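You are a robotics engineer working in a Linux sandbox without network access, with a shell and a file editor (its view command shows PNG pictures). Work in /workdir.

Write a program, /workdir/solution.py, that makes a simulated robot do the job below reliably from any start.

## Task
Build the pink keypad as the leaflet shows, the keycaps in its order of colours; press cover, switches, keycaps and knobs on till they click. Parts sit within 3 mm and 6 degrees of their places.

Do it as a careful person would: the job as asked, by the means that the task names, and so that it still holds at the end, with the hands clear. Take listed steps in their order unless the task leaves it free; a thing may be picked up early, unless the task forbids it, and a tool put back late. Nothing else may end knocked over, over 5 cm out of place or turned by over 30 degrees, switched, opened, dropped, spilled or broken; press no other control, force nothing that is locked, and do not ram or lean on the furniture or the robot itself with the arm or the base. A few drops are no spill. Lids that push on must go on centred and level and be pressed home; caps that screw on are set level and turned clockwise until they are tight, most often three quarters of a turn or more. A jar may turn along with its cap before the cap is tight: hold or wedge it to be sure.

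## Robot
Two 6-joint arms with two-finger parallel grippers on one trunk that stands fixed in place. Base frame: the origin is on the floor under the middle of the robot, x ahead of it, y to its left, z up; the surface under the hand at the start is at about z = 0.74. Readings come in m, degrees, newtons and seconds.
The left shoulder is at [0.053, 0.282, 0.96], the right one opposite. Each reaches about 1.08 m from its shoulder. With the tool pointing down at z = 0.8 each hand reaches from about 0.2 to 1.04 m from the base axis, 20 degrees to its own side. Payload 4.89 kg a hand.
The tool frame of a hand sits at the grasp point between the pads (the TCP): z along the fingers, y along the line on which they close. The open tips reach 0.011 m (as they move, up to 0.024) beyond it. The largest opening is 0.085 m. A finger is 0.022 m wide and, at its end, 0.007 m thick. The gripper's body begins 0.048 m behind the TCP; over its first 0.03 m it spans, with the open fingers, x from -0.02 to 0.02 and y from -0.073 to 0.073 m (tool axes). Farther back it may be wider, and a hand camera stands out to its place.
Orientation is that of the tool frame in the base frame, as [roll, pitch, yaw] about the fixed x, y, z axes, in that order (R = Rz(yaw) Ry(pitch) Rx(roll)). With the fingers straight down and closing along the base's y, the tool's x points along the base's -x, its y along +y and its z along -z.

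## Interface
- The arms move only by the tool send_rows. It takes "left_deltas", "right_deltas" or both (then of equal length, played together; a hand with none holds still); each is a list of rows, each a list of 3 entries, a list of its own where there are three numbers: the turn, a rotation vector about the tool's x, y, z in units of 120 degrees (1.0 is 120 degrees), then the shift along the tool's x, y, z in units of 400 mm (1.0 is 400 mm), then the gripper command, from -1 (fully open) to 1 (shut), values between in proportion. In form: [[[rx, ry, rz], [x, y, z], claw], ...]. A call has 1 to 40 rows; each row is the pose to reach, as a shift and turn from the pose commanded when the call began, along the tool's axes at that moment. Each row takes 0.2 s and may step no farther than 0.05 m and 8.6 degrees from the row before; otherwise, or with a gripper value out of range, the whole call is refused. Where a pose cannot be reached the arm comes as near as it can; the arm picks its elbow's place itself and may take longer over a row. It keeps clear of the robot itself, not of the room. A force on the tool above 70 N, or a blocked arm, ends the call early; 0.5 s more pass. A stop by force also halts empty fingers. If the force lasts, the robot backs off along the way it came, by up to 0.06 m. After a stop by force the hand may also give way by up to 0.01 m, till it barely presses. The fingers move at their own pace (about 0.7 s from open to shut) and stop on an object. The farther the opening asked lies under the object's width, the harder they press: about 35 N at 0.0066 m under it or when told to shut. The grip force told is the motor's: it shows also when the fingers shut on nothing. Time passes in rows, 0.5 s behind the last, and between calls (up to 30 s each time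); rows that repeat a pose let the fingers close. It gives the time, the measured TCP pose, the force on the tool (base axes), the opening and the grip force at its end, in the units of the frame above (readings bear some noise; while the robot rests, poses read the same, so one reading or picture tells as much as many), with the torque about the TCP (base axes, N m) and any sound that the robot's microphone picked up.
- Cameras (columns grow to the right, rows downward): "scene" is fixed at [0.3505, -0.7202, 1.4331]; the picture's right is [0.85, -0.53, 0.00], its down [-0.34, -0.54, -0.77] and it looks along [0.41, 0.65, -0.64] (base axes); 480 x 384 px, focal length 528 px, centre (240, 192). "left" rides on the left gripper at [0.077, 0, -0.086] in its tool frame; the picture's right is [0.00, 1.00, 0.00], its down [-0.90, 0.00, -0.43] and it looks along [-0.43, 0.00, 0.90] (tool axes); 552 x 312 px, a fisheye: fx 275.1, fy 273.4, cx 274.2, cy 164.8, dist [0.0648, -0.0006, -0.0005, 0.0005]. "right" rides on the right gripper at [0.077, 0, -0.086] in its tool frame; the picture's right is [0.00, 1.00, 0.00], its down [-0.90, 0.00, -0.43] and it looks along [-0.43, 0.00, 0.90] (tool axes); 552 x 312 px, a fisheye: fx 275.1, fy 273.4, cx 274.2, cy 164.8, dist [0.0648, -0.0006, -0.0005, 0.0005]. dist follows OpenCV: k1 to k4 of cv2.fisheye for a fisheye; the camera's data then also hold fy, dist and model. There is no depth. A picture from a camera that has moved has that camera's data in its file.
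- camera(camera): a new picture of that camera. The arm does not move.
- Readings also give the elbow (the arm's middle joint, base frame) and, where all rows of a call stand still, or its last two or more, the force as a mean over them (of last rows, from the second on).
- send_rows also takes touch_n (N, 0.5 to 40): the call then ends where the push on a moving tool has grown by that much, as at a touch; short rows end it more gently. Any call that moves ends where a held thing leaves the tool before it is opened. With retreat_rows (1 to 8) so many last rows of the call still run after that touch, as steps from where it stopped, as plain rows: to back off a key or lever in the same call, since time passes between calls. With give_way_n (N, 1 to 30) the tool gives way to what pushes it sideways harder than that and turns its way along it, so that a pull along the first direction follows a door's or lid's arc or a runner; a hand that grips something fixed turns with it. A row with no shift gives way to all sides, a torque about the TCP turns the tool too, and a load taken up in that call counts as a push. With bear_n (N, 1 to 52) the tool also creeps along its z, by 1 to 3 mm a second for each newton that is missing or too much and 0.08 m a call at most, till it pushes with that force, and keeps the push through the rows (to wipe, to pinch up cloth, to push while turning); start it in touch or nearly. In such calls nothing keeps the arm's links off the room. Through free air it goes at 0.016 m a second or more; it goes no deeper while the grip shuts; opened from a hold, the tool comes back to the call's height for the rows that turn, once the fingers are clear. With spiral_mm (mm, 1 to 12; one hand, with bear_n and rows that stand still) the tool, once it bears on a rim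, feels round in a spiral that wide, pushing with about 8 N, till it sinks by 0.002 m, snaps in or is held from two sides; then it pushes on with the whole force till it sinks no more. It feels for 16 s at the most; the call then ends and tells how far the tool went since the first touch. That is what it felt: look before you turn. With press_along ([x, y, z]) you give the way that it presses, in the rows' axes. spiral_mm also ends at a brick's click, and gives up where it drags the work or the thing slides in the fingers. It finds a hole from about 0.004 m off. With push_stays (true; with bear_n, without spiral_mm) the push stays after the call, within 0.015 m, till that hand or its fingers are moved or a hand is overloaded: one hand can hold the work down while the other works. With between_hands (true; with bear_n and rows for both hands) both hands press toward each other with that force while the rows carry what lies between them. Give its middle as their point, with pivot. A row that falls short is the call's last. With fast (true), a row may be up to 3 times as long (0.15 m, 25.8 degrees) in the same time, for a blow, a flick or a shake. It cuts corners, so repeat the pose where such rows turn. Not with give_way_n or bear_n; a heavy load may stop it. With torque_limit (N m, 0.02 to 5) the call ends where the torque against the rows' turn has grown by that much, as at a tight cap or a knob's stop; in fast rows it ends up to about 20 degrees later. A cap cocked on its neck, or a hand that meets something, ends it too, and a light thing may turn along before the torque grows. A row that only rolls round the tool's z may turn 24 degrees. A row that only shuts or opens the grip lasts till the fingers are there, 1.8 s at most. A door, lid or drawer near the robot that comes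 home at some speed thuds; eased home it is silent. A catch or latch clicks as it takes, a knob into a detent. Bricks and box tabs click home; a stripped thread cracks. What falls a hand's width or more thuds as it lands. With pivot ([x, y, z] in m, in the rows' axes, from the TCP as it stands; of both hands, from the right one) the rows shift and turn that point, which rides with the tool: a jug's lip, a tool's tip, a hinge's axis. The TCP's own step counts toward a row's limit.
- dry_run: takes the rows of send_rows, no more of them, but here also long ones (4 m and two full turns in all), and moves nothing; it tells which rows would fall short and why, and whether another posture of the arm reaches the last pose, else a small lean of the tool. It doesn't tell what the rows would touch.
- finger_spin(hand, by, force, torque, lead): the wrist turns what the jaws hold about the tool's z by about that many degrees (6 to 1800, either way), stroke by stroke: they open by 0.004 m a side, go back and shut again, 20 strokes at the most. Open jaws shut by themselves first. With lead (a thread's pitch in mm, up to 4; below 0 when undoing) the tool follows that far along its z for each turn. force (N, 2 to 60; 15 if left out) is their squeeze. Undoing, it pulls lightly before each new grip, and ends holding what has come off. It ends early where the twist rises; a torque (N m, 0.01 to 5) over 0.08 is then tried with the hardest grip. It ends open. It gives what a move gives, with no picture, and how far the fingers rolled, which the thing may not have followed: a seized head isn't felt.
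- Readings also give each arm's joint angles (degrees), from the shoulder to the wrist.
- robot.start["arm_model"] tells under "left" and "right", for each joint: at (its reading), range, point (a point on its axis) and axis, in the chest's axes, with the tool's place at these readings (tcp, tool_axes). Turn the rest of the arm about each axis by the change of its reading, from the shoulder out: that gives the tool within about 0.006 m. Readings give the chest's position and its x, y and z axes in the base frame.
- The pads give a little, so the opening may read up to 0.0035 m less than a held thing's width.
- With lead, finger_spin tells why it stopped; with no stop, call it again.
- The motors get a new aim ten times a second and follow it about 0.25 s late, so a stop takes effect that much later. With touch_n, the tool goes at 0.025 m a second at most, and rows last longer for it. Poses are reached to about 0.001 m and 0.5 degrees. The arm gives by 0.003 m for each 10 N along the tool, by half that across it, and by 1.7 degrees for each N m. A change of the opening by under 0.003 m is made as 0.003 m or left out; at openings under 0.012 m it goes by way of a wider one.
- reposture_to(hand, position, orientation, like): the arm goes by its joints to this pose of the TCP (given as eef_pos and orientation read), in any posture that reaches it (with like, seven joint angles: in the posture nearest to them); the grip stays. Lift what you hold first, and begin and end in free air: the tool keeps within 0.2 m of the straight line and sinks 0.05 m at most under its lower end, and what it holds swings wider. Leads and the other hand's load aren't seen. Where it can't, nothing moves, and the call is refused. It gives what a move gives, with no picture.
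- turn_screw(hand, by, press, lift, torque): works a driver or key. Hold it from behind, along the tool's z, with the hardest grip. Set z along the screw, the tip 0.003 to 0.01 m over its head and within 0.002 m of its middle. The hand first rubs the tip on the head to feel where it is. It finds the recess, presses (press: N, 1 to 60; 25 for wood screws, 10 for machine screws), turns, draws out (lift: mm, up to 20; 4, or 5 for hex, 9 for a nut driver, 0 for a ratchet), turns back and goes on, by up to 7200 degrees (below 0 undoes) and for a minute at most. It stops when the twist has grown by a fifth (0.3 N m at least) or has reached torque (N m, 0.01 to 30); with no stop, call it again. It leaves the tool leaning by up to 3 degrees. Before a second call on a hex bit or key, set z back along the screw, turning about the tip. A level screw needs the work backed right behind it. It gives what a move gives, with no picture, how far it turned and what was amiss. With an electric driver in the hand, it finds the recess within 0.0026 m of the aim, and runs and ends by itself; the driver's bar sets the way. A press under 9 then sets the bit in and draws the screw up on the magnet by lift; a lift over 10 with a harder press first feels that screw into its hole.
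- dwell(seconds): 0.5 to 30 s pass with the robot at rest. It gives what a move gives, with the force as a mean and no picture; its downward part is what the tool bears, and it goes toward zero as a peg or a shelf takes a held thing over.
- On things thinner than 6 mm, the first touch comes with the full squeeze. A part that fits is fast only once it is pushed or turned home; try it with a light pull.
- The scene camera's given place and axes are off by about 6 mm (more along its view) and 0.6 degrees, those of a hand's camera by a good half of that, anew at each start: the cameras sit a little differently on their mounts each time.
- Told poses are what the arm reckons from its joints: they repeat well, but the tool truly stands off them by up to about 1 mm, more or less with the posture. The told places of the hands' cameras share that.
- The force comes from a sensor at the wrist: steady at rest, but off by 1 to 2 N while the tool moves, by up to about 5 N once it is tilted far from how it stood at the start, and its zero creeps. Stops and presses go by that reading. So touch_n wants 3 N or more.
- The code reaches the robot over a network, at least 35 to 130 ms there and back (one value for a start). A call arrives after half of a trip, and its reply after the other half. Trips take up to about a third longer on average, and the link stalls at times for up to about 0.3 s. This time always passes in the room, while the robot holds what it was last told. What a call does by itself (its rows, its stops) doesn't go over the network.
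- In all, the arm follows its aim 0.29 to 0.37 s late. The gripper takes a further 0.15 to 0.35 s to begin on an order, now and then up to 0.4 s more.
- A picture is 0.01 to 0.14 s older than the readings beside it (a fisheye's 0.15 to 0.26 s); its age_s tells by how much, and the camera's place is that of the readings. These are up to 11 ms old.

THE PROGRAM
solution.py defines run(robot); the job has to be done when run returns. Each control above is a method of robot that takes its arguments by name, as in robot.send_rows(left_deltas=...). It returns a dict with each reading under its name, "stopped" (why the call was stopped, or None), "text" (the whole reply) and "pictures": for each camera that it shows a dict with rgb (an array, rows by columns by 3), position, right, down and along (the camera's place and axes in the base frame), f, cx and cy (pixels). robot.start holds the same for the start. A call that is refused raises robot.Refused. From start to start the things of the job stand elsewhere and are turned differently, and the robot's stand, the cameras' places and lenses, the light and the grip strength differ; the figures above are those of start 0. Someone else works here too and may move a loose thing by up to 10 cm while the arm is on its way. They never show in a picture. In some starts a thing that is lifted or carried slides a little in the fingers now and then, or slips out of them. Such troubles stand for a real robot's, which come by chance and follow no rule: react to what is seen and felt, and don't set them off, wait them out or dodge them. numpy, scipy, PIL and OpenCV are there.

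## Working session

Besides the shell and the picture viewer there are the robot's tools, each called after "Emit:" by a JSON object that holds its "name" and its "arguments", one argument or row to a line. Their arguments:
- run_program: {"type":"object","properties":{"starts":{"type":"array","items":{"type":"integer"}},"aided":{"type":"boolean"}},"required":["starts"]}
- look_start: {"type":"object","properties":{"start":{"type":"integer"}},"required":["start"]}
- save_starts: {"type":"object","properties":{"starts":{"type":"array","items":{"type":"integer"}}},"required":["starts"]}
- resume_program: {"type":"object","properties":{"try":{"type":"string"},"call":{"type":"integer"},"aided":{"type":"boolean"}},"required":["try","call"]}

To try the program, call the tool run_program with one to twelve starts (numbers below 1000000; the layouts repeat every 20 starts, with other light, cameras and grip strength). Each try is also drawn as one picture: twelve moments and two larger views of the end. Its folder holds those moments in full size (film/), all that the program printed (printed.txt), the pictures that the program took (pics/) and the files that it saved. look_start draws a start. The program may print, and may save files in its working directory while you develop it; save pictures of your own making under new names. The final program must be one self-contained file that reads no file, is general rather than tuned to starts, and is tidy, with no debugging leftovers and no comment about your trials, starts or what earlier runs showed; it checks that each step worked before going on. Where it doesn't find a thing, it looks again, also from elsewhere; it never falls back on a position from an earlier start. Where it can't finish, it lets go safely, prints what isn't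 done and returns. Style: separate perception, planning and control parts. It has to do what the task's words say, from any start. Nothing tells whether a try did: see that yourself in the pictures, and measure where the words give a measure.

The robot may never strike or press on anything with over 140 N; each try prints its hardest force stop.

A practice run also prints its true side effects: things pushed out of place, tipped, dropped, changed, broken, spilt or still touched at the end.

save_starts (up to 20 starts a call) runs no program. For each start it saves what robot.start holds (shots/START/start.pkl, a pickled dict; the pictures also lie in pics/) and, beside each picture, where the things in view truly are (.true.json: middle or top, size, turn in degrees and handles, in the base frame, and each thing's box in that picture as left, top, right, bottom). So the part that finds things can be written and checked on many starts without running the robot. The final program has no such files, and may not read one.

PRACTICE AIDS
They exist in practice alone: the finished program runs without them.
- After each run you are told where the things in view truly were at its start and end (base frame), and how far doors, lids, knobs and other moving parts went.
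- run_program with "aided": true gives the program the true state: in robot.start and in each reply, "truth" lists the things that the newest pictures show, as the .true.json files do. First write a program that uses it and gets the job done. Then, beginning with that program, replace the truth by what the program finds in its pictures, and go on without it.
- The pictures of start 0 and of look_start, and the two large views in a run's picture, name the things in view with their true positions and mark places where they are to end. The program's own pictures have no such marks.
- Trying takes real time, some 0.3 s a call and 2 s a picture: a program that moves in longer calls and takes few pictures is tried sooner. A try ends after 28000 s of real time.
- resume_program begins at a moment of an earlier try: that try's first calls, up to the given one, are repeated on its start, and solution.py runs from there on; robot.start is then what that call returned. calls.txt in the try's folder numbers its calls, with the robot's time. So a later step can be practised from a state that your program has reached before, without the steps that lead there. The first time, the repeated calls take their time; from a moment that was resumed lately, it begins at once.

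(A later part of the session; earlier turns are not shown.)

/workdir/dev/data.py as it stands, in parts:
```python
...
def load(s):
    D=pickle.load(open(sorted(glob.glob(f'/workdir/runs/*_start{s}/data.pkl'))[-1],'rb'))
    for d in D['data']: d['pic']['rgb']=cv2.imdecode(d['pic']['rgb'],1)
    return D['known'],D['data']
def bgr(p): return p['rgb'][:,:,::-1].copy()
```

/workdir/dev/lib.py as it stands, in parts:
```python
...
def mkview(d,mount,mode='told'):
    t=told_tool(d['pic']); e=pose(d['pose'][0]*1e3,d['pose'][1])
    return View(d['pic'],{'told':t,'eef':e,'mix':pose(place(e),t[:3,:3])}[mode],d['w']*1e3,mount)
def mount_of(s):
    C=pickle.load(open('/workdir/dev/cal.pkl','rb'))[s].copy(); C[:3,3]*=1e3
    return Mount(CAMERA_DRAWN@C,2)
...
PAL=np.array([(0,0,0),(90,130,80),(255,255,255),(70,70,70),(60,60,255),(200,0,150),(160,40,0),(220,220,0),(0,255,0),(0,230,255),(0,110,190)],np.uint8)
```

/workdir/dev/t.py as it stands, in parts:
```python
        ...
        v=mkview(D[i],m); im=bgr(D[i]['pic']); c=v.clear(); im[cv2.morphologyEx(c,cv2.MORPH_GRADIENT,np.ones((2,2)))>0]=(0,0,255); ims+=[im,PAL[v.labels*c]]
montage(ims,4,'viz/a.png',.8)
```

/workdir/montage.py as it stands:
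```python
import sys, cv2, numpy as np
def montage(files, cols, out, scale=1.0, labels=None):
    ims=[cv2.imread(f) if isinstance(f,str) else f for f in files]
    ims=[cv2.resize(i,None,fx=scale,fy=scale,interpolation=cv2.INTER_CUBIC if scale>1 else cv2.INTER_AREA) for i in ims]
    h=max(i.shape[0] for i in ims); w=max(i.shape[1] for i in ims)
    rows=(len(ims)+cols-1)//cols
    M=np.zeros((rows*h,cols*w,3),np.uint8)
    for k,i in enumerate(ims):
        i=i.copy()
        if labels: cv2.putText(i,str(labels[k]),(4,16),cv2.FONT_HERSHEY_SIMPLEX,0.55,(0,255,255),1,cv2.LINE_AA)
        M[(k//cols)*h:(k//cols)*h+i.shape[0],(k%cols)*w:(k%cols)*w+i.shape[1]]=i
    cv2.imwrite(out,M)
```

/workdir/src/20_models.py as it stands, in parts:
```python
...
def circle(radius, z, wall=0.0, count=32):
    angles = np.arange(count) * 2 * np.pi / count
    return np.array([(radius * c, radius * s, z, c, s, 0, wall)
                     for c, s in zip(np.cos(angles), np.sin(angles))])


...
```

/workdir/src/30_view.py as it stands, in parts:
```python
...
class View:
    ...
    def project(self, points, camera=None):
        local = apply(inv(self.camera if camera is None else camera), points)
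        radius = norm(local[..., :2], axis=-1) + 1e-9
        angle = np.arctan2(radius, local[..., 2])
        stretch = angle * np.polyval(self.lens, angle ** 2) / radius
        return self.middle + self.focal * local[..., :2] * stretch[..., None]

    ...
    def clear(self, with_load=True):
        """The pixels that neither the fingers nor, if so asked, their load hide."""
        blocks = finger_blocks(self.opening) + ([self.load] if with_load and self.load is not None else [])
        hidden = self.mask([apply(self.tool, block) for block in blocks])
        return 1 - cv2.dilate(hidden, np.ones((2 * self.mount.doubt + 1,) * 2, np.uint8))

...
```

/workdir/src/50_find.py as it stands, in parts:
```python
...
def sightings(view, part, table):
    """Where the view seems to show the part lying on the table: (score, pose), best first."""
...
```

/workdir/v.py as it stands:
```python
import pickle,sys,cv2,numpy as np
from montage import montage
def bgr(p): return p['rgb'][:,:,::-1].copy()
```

```bash
cd /workdir && cat dev/data.py; cat > dev/t3.py <<'E'
from lib import *
s=int(sys.argv[1])
K,D=load(s); m=mount_of(s); V=[mkview(d,m) for d in D[2:11]]
ims=[]
for v in V:
    im=PAL[v.labels*v.clear()].copy(); im=(im*0.5+v.rgb[:,:,::-1]*0.5).astype(np.uint8)
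    for sc,w in sightings(v,KNOB,740):
        u=v.project(place(w)+[0,0,14]); cv2.circle(im,tuple(u.astype(int)),8,(0,0,255),1); cv2.putText(im,f'{sc:.1f}',tuple(u.astype(int)+8),0,.4,(0,0,255))
    ims.append(im)
cv2.imwrite('viz/a.png',montage(ims,3))
E
rm -f viz/a.png; python3 dev/t3.py 20
```

```text
import pickle,glob,cv2,numpy as np,sys
sys.path[:0]=['/workdir','/workdir/dev']
from montage import montage
np.set_printoptions(suppress=True,linewidth=200,precision=2)
def load(s):
    D=pickle.load(open(sorted(glob.glob(f'/workdir/runs/*_start{s}/data.pkl'))[-1],'rb'))
    for d in D['data']: d['pic']['rgb']=cv2.imdecode(d['pic']['rgb'],1)
    return D['known'],D['data']
def bgr(p): return p['rgb'][:,:,::-1].copy()Traceback (most recent call last):
  File "/workdir/dev/t3.py", line 10, in <module>
    cv2.imwrite('viz/a.png',montage(ims,3))
                            ~~~~~~~^^^^^^^
TypeError: montage() missing 1 required positional argument: 'out'
```

View /workdir/viz/a.png

```text
The path /workdir/viz/a.png does not exist. Please provide a valid path.
```

```bash
cd /workdir && cat montage.py; sed -i "s#cv2.imwrite('viz/a.png',montage(ims,3))#montage(ims,3,'viz/a.png')#" dev/t3.py; python3 dev/t3.py 20
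```

```text
import sys, cv2, numpy as np
def montage(files, cols, out, scale=1.0, labels=None):
    ims=[cv2.imread(f) if isinstance(f,str) else f for f in files]
    ims=[cv2.resize(i,None,fx=scale,fy=scale,interpolation=cv2.INTER_CUBIC if scale>1 else cv2.INTER_AREA) for i in ims]
    h=max(i.shape[0] for i in ims); w=max(i.shape[1] for i in ims)
    rows=(len(ims)+cols-1)//cols
    M=np.zeros((rows*h,cols*w,3),np.uint8)
    for k,i in enumerate(ims):
        i=i.copy()
        if labels: cv2.putText(i,str(labels[k]),(4,16),cv2.FONT_HERSHEY_SIMPLEX,0.55,(0,255,255),1,cv2.LINE_AA)
        M[(k//cols)*h:(k//cols)*h+i.shape[0],(k%cols)*w:(k%cols)*w+i.shape[1]]=i
    cv2.imwrite(out,M)
```

View /workdir/viz/a.png

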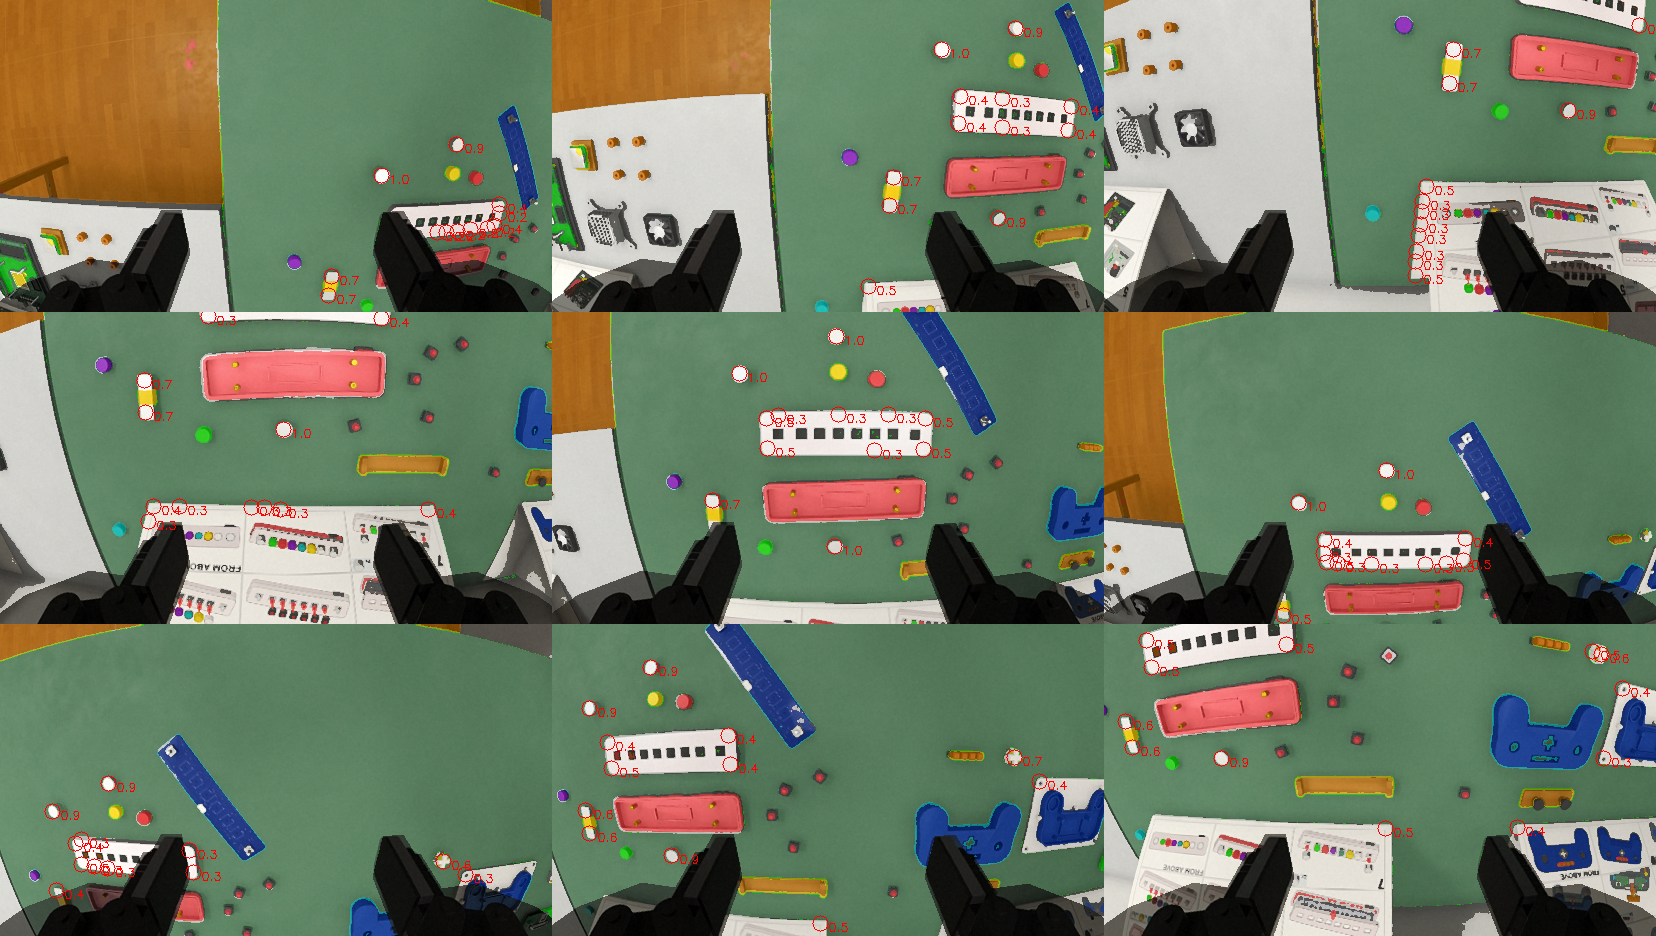

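```bash
cd /workdir && cat > dev/t.py <<'E'
from lib import *
K,D=load(20)
for k in K: print({a:b for a,b in k.items() if a not in('box','handles')})
print([d['tag'] for d in D])
E
python3 dev/t.py; ls shots/0 shots/0/pics; cat shots.sh
```

```text
{'name': 'keypad case', 'centre': [0.704, -0.101, 0.75], 'size': [0.208, 0.057, 0.02], 'yaw': -88.0, 'tilt': 0, 'foot_top_z': [0.74, 0.76]}
{'name': 'keypad battery', 'centre': [0.728, -0.279, 0.745], 'size': [0.056, 0.018, 0.011], 'yaw': -3.0, 'tilt': 0, 'foot_top_z': [0.74, 0.751]}
{'name': 'keypad board', 'centre': [0.531, 0.033, 0.75], 'size': [0.192, 0.04, 0.02], 'yaw': -145.0, 'tilt': 0, 'foot_top_z': [0.74, 0.76]}
{'name': 'keypad cover', 'centre': [0.62, -0.1, 0.746], 'size': [0.208, 0.052, 0.011], 'yaw': -90.0, 'tilt': 0, 'foot_top_z': [0.74, 0.751]}
{'name': 'key switch', 'centre': [0.655, 0.107, 0.748], 'size': [0.016, 0.016, 0.015], 'yaw': 141.0, 'tilt': 0, 'foot_top_z': [0.74, 0.755]}
{'name': 'white keycap', 'centre': [0.505, -0.113, 0.745], 'size': [0.018, 0.018, 0.01], 'yaw': 86.0, 'tilt': 0, 'foot_top_z': [0.74, 0.75]}
{'name': 'key switch', 'centre': [0.706, 0.045, 0.748], 'size': [0.016, 0.016, 0.015], 'yaw': 89.0, 'tilt': 0, 'foot_top_z': [0.74, 0.755]}
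{'name': 'yellow keycap', 'centre': [0.547, -0.111, 0.745], 'size': [0.018, 0.018, 0.01], 'yaw': 161.0, 'tilt': 0, 'foot_top_z': [0.74, 0.75]}
{'name': 'key switch', 'centre': [0.672, 0.063, 0.748], 'size': [0.016, 0.016, 0.015], 'yaw': -24.0, 'tilt': 0, 'foot_top_z': [0.74, 0.755]}
{'name': 'teal keycap', 'centre': [0.931, -0.373, 0.745], 'size': [0.018, 0.018, 0.01], 'yaw': -1.0, 'tilt': 0, 'foot_top_z': [0.74, 0.75]}
{'name': 'key switch', 'centre': [0.829, 0.213, 0.748], 'size': [0.016, 0.016, 0.015], 'yaw': -95.0, 'tilt': 0, 'foot_top_z': [0.74, 0.755]}
{'name': 'purple keycap', 'centre': [0.682, -0.336, 0.745], 'size': [0.018, 0.018, 0.01], 'yaw': 155.0, 'tilt': 0, 'foot_top_z': [0.74, 0.75]}
{'name': 'key switch', 'centre': [0.768, -0.027, 0.748], 'size': [0.016, 0.016, 0.015], 'yaw': -71.0, 'tilt': 0, 'foot_top_z': [0.74, 0.755]}
{'name': 'red keycap', 'centre': [0.555, -0.066, 0.745], 'size': [0.018, 0.018, 0.01], 'yaw': 157.0, 'tilt': 0, 'foot_top_z': [0.74, 0.75]}
{'name': 'key switch', 'centre': [0.752, 0.071, 0.748], 'size': [0.016, 0.016, 0.015], 'yaw': -104.0, 'tilt': 0, 'foot_top_z': [0.74, 0.755]}
{'name': 'green keycap', 'centre': [0.779, -0.212, 0.745], 'size': [0.018, 0.018, 0.01], 'yaw': 73.0, 'tilt': 0, 'foot_top_z': [0.74, 0.75]}
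['survey', 'survey', 'survey', 'survey', 'survey', 'survey', 'survey', 'survey', 'survey', 'survey', 'survey', 'leaflet', 'leaflet', 'calib', 'calib', 'calib', 'calib', 'calib', 'calib', 'calib', 'calib', 'look keypad cover', 'pre keypad cover', 'look red keycap', 'pre red keycap', 'look yellow keycap', 'pre yellow keycap', 'look white keycap', 'pre white keycap', 'look keypad board', 'look keypad board', 'pre keypad board', 'look key switch', 'pre key switch', 'look key switch', 'pre key switch', 'look key switch', 'pre key switch', 'look key switch', 'pre key switch', 'look keypad case', 'pre keypad case', 'pre keypad case', 'look green keycap', 'pre green keycap', 'look keypad battery', 'pre keypad battery', 'look purple keycap', 'pre purple keycap', 'look teal keycap', 'pre teal keycap', 'look key switch', 'pre key switch']
shots/0:
pics
start.pkl

shots/0/pics:
000_left.json
000_left.png
000_left.true.json
000_right.json
000_right.png
000_right.true.json
000_scene.json
000_scene.png
000_scene.true.json
cd /workdir; d=$(ls -d /workdir/runs/* | tail -1); python3 -c "
from v import *
S=pickle.load(open('$d/shots.pkl','rb'))
I=range(len(S))[${1:-:}]
montage([bgr(S[i][1]) for i in I],3,'viz/a.png',1,[str(i)+S[i][0] for i in I])
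"
```

View /workdir/start0/pics/000_scene.png

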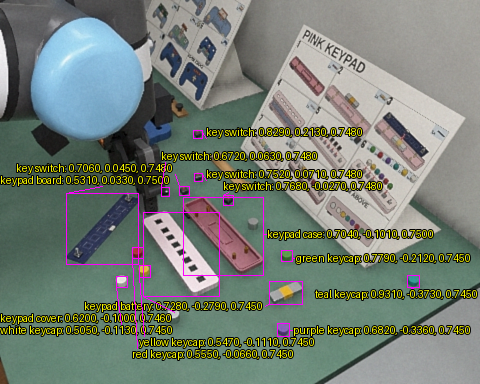

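```bash
cd /workdir && cat > dev/t.py <<'E'
from lib import *
ims=[]
for s in (20,27,33):
    K,D=load(s)
    ims+=[bgr(d['pic']) for d in D if d['tag']=='leaflet']
montage(ims,2,'viz/a.png',1.5)
E
rm -f viz/a.png; python3 dev/t.py
```

```text
(no output)
```

View /workdir/viz/a.png

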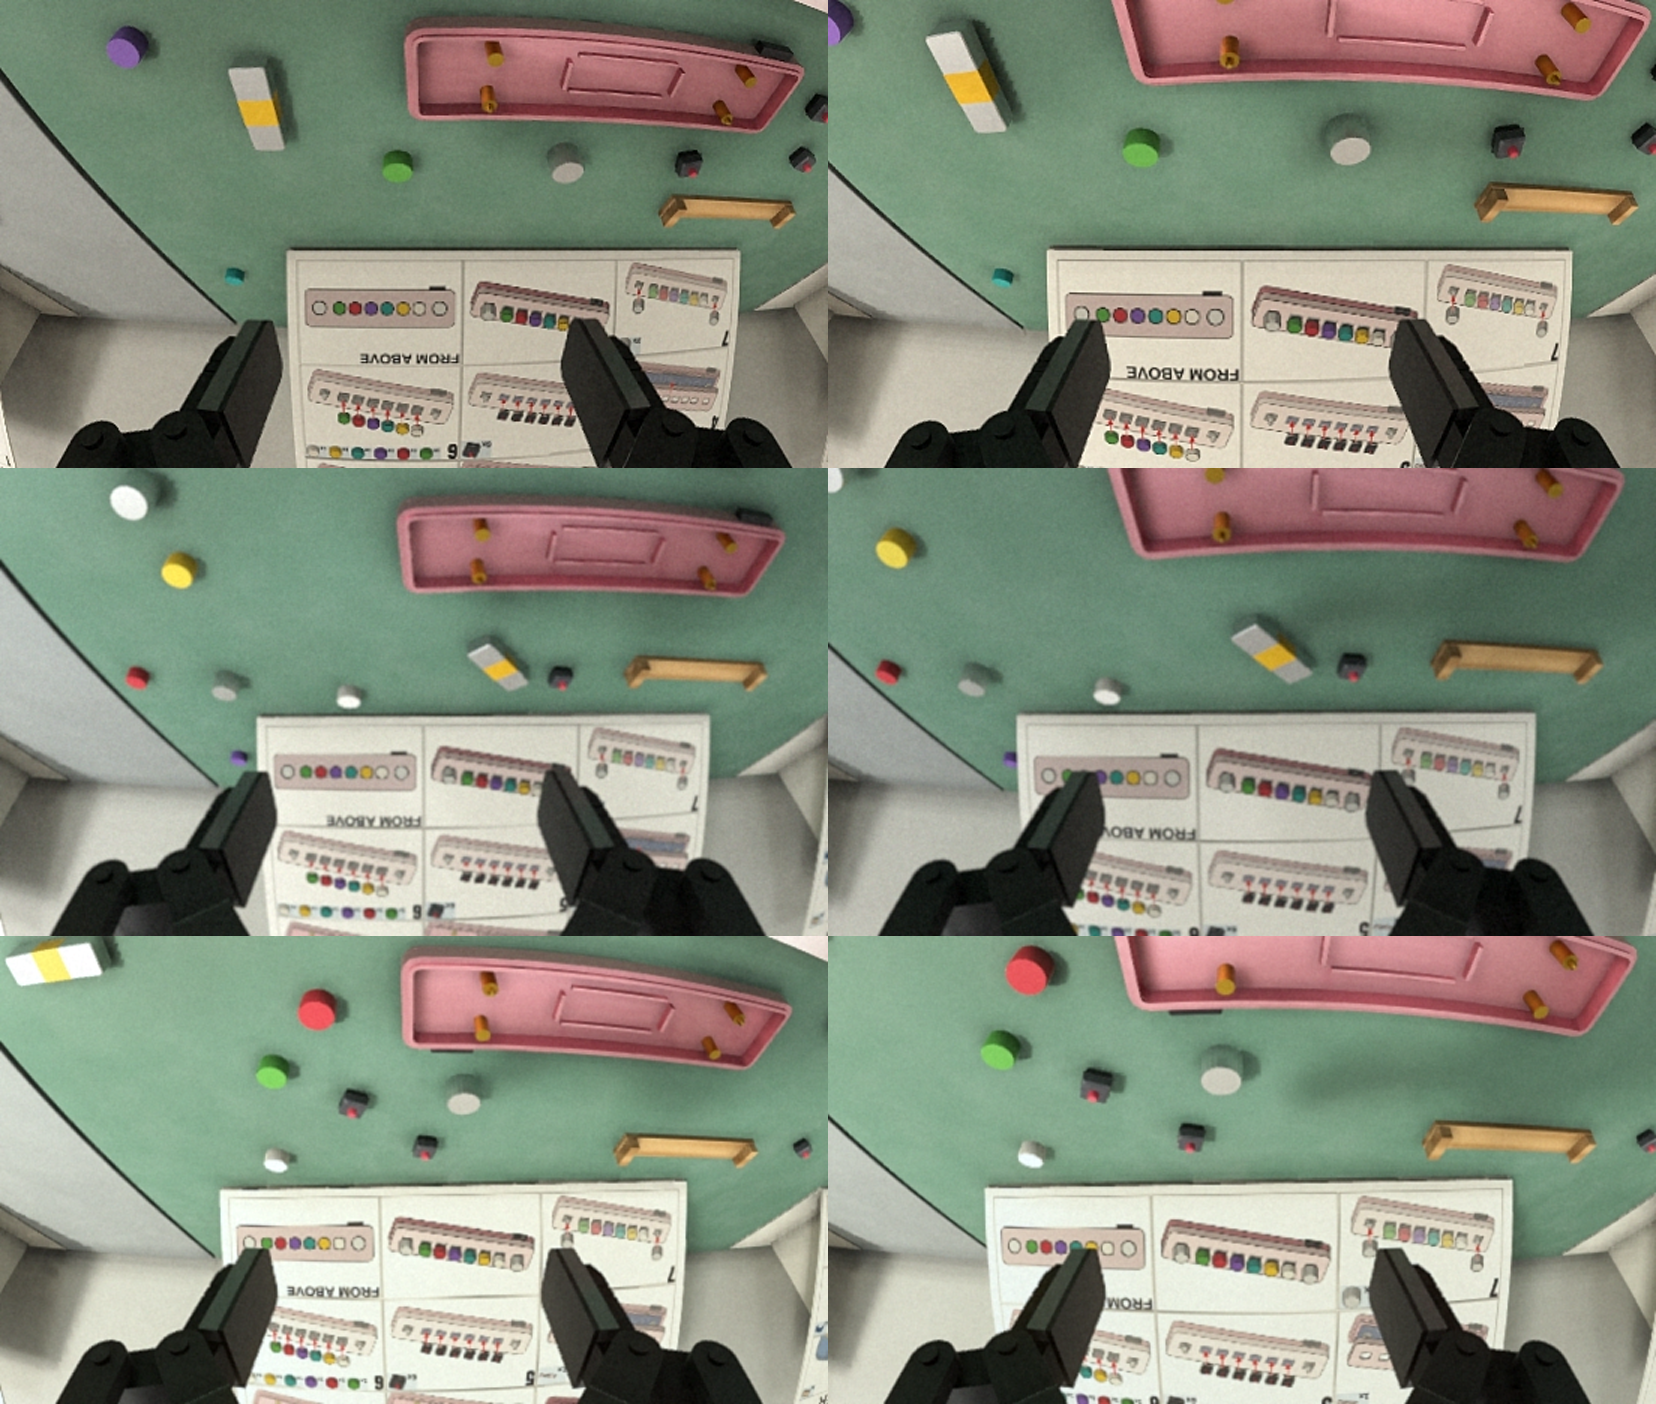

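```bash
cd /workdir && cat > dev/t.py <<'E'
from lib import *
import glob
ims=[];lab=[]
for f in sorted(glob.glob('runs/00[5-9]_start0/shots.pkl')):
    S=pickle.load(open(f,'rb'))
    print(f,[(i,s[0]) for i,s in enumerate(S)])
E
python3 dev/t.py; grep -h -o "\['.*" runs/00[5-9]_start0/printed.txt | sort | uniq -c | sort -rn | head -20
```

```text
runs/005_start0/shots.pkl [(0, 'bat before'), (1, 'bat grip'), (2, 'bat lifted'), (3, 'bat over'), (4, ''), (5, ''), (6, ''), (7, ''), (8, '')]
runs/006_start0/shots.pkl [(0, 'bat before'), (1, 'bat grip'), (2, 'bat lifted'), (3, 'bat over'), (4, ''), (5, ''), (6, ''), (7, ''), (8, '')]
runs/007_start0/shots.pkl [(0, 'bat lifted'), (1, 'board lifted'), (2, 'high'), (3, 'board over'), (4, 'down'), (5, 'open'), (6, ''), (7, 'cover lifted'), (8, 'cover over'), (9, 'down'), (10, '')]
runs/008_start0/shots.pkl [(0, ''), (1, 'sw lifted'), (2, 'sw over'), (3, 'down'), (4, ''), (5, 'cap lifted'), (6, 'cap over'), (7, 'down'), (8, 'spiral'), (9, '')]
runs/009_start0/shots.pkl [(0, ''), (1, 'knob'), (2, 'knob lifted'), (3, 'knob over'), (4, 'down'), (5, '')]
      4 ['heard: snap']
      1 ['time: 41.9', 'left_eef_pos: [0.4495, 0.45, 0.9999]'] ['chest position: [-0.0001, -0.0001, 0.96]', 'chest axes: [[1.0, 0.0, 0.0001], [0.0, 1.0, -0.0001], [-0.0001, 0.0001, 1.0]]']
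      1 ['the right tool went since the first touch: [-0.0011, -0.0009, -0.0003]']
      1 ['the right tool went since the first touch: [-0.0004, -0.0009, -0.0003]']
      1 ['the right tool went since the first touch: [-0.0004, -0.0008, 0.0002]']
      1 ['stopped in row 5 (right hand): the force on the tool changed by as much as was asked; the commanded pose now l']
      1 ['stopped in row 4 (right hand): the force on the tool changed by as much as was asked; the commanded pose now l']
      1 ['stopped in row 1 (right hand): the held thing left the tool; the commanded pose is now the measured one']
```

```bash
cd /workdir && cat > dev/t.py <<'E'
from lib import *
import glob
ims=[];lab=[]
for r,I in ((7,(0,1,3,7,8)),(8,(1,2,5,6)),(9,(2,3,4))):
    S=pickle.load(open(f'runs/00{r}_start0/shots.pkl','rb'))
    for i in I: ims.append(bgr(S[i][1])); lab.append(S[i][0]); print(S[i][0],S[i][2][0]*1e3,S[i][4])
montage(ims,3,'viz/a.png',1,lab)
E
rm -f viz/a.png; python3 dev/t.py
```

```text
bat lifted [ 728.7 -278.6  808.7] 0.0181
board lifted [463.5 -14.6 806. ] 0.012
board over [ 710.2 -183.5  790.2] 0.012
cover lifted [620.7 -99.3 802.9] 0.0521
cover over [ 706.8 -101.   801.8] 0.0521
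sw lifted [654.9 107.2 810.1] 0.0144
sw over [705.3 -46.  796. ] 0.0144
cap lifted [ 505.4 -113.2  806.7] 0.0181
cap over [705.4 -46.  803.1] 0.0181
knob lifted [ 546.7 -224.9  808.3] 0.0199
knob over [703.9 -17.7 807.4] 0.0199
down [704.  -17.6 796.2] 0.0199
```

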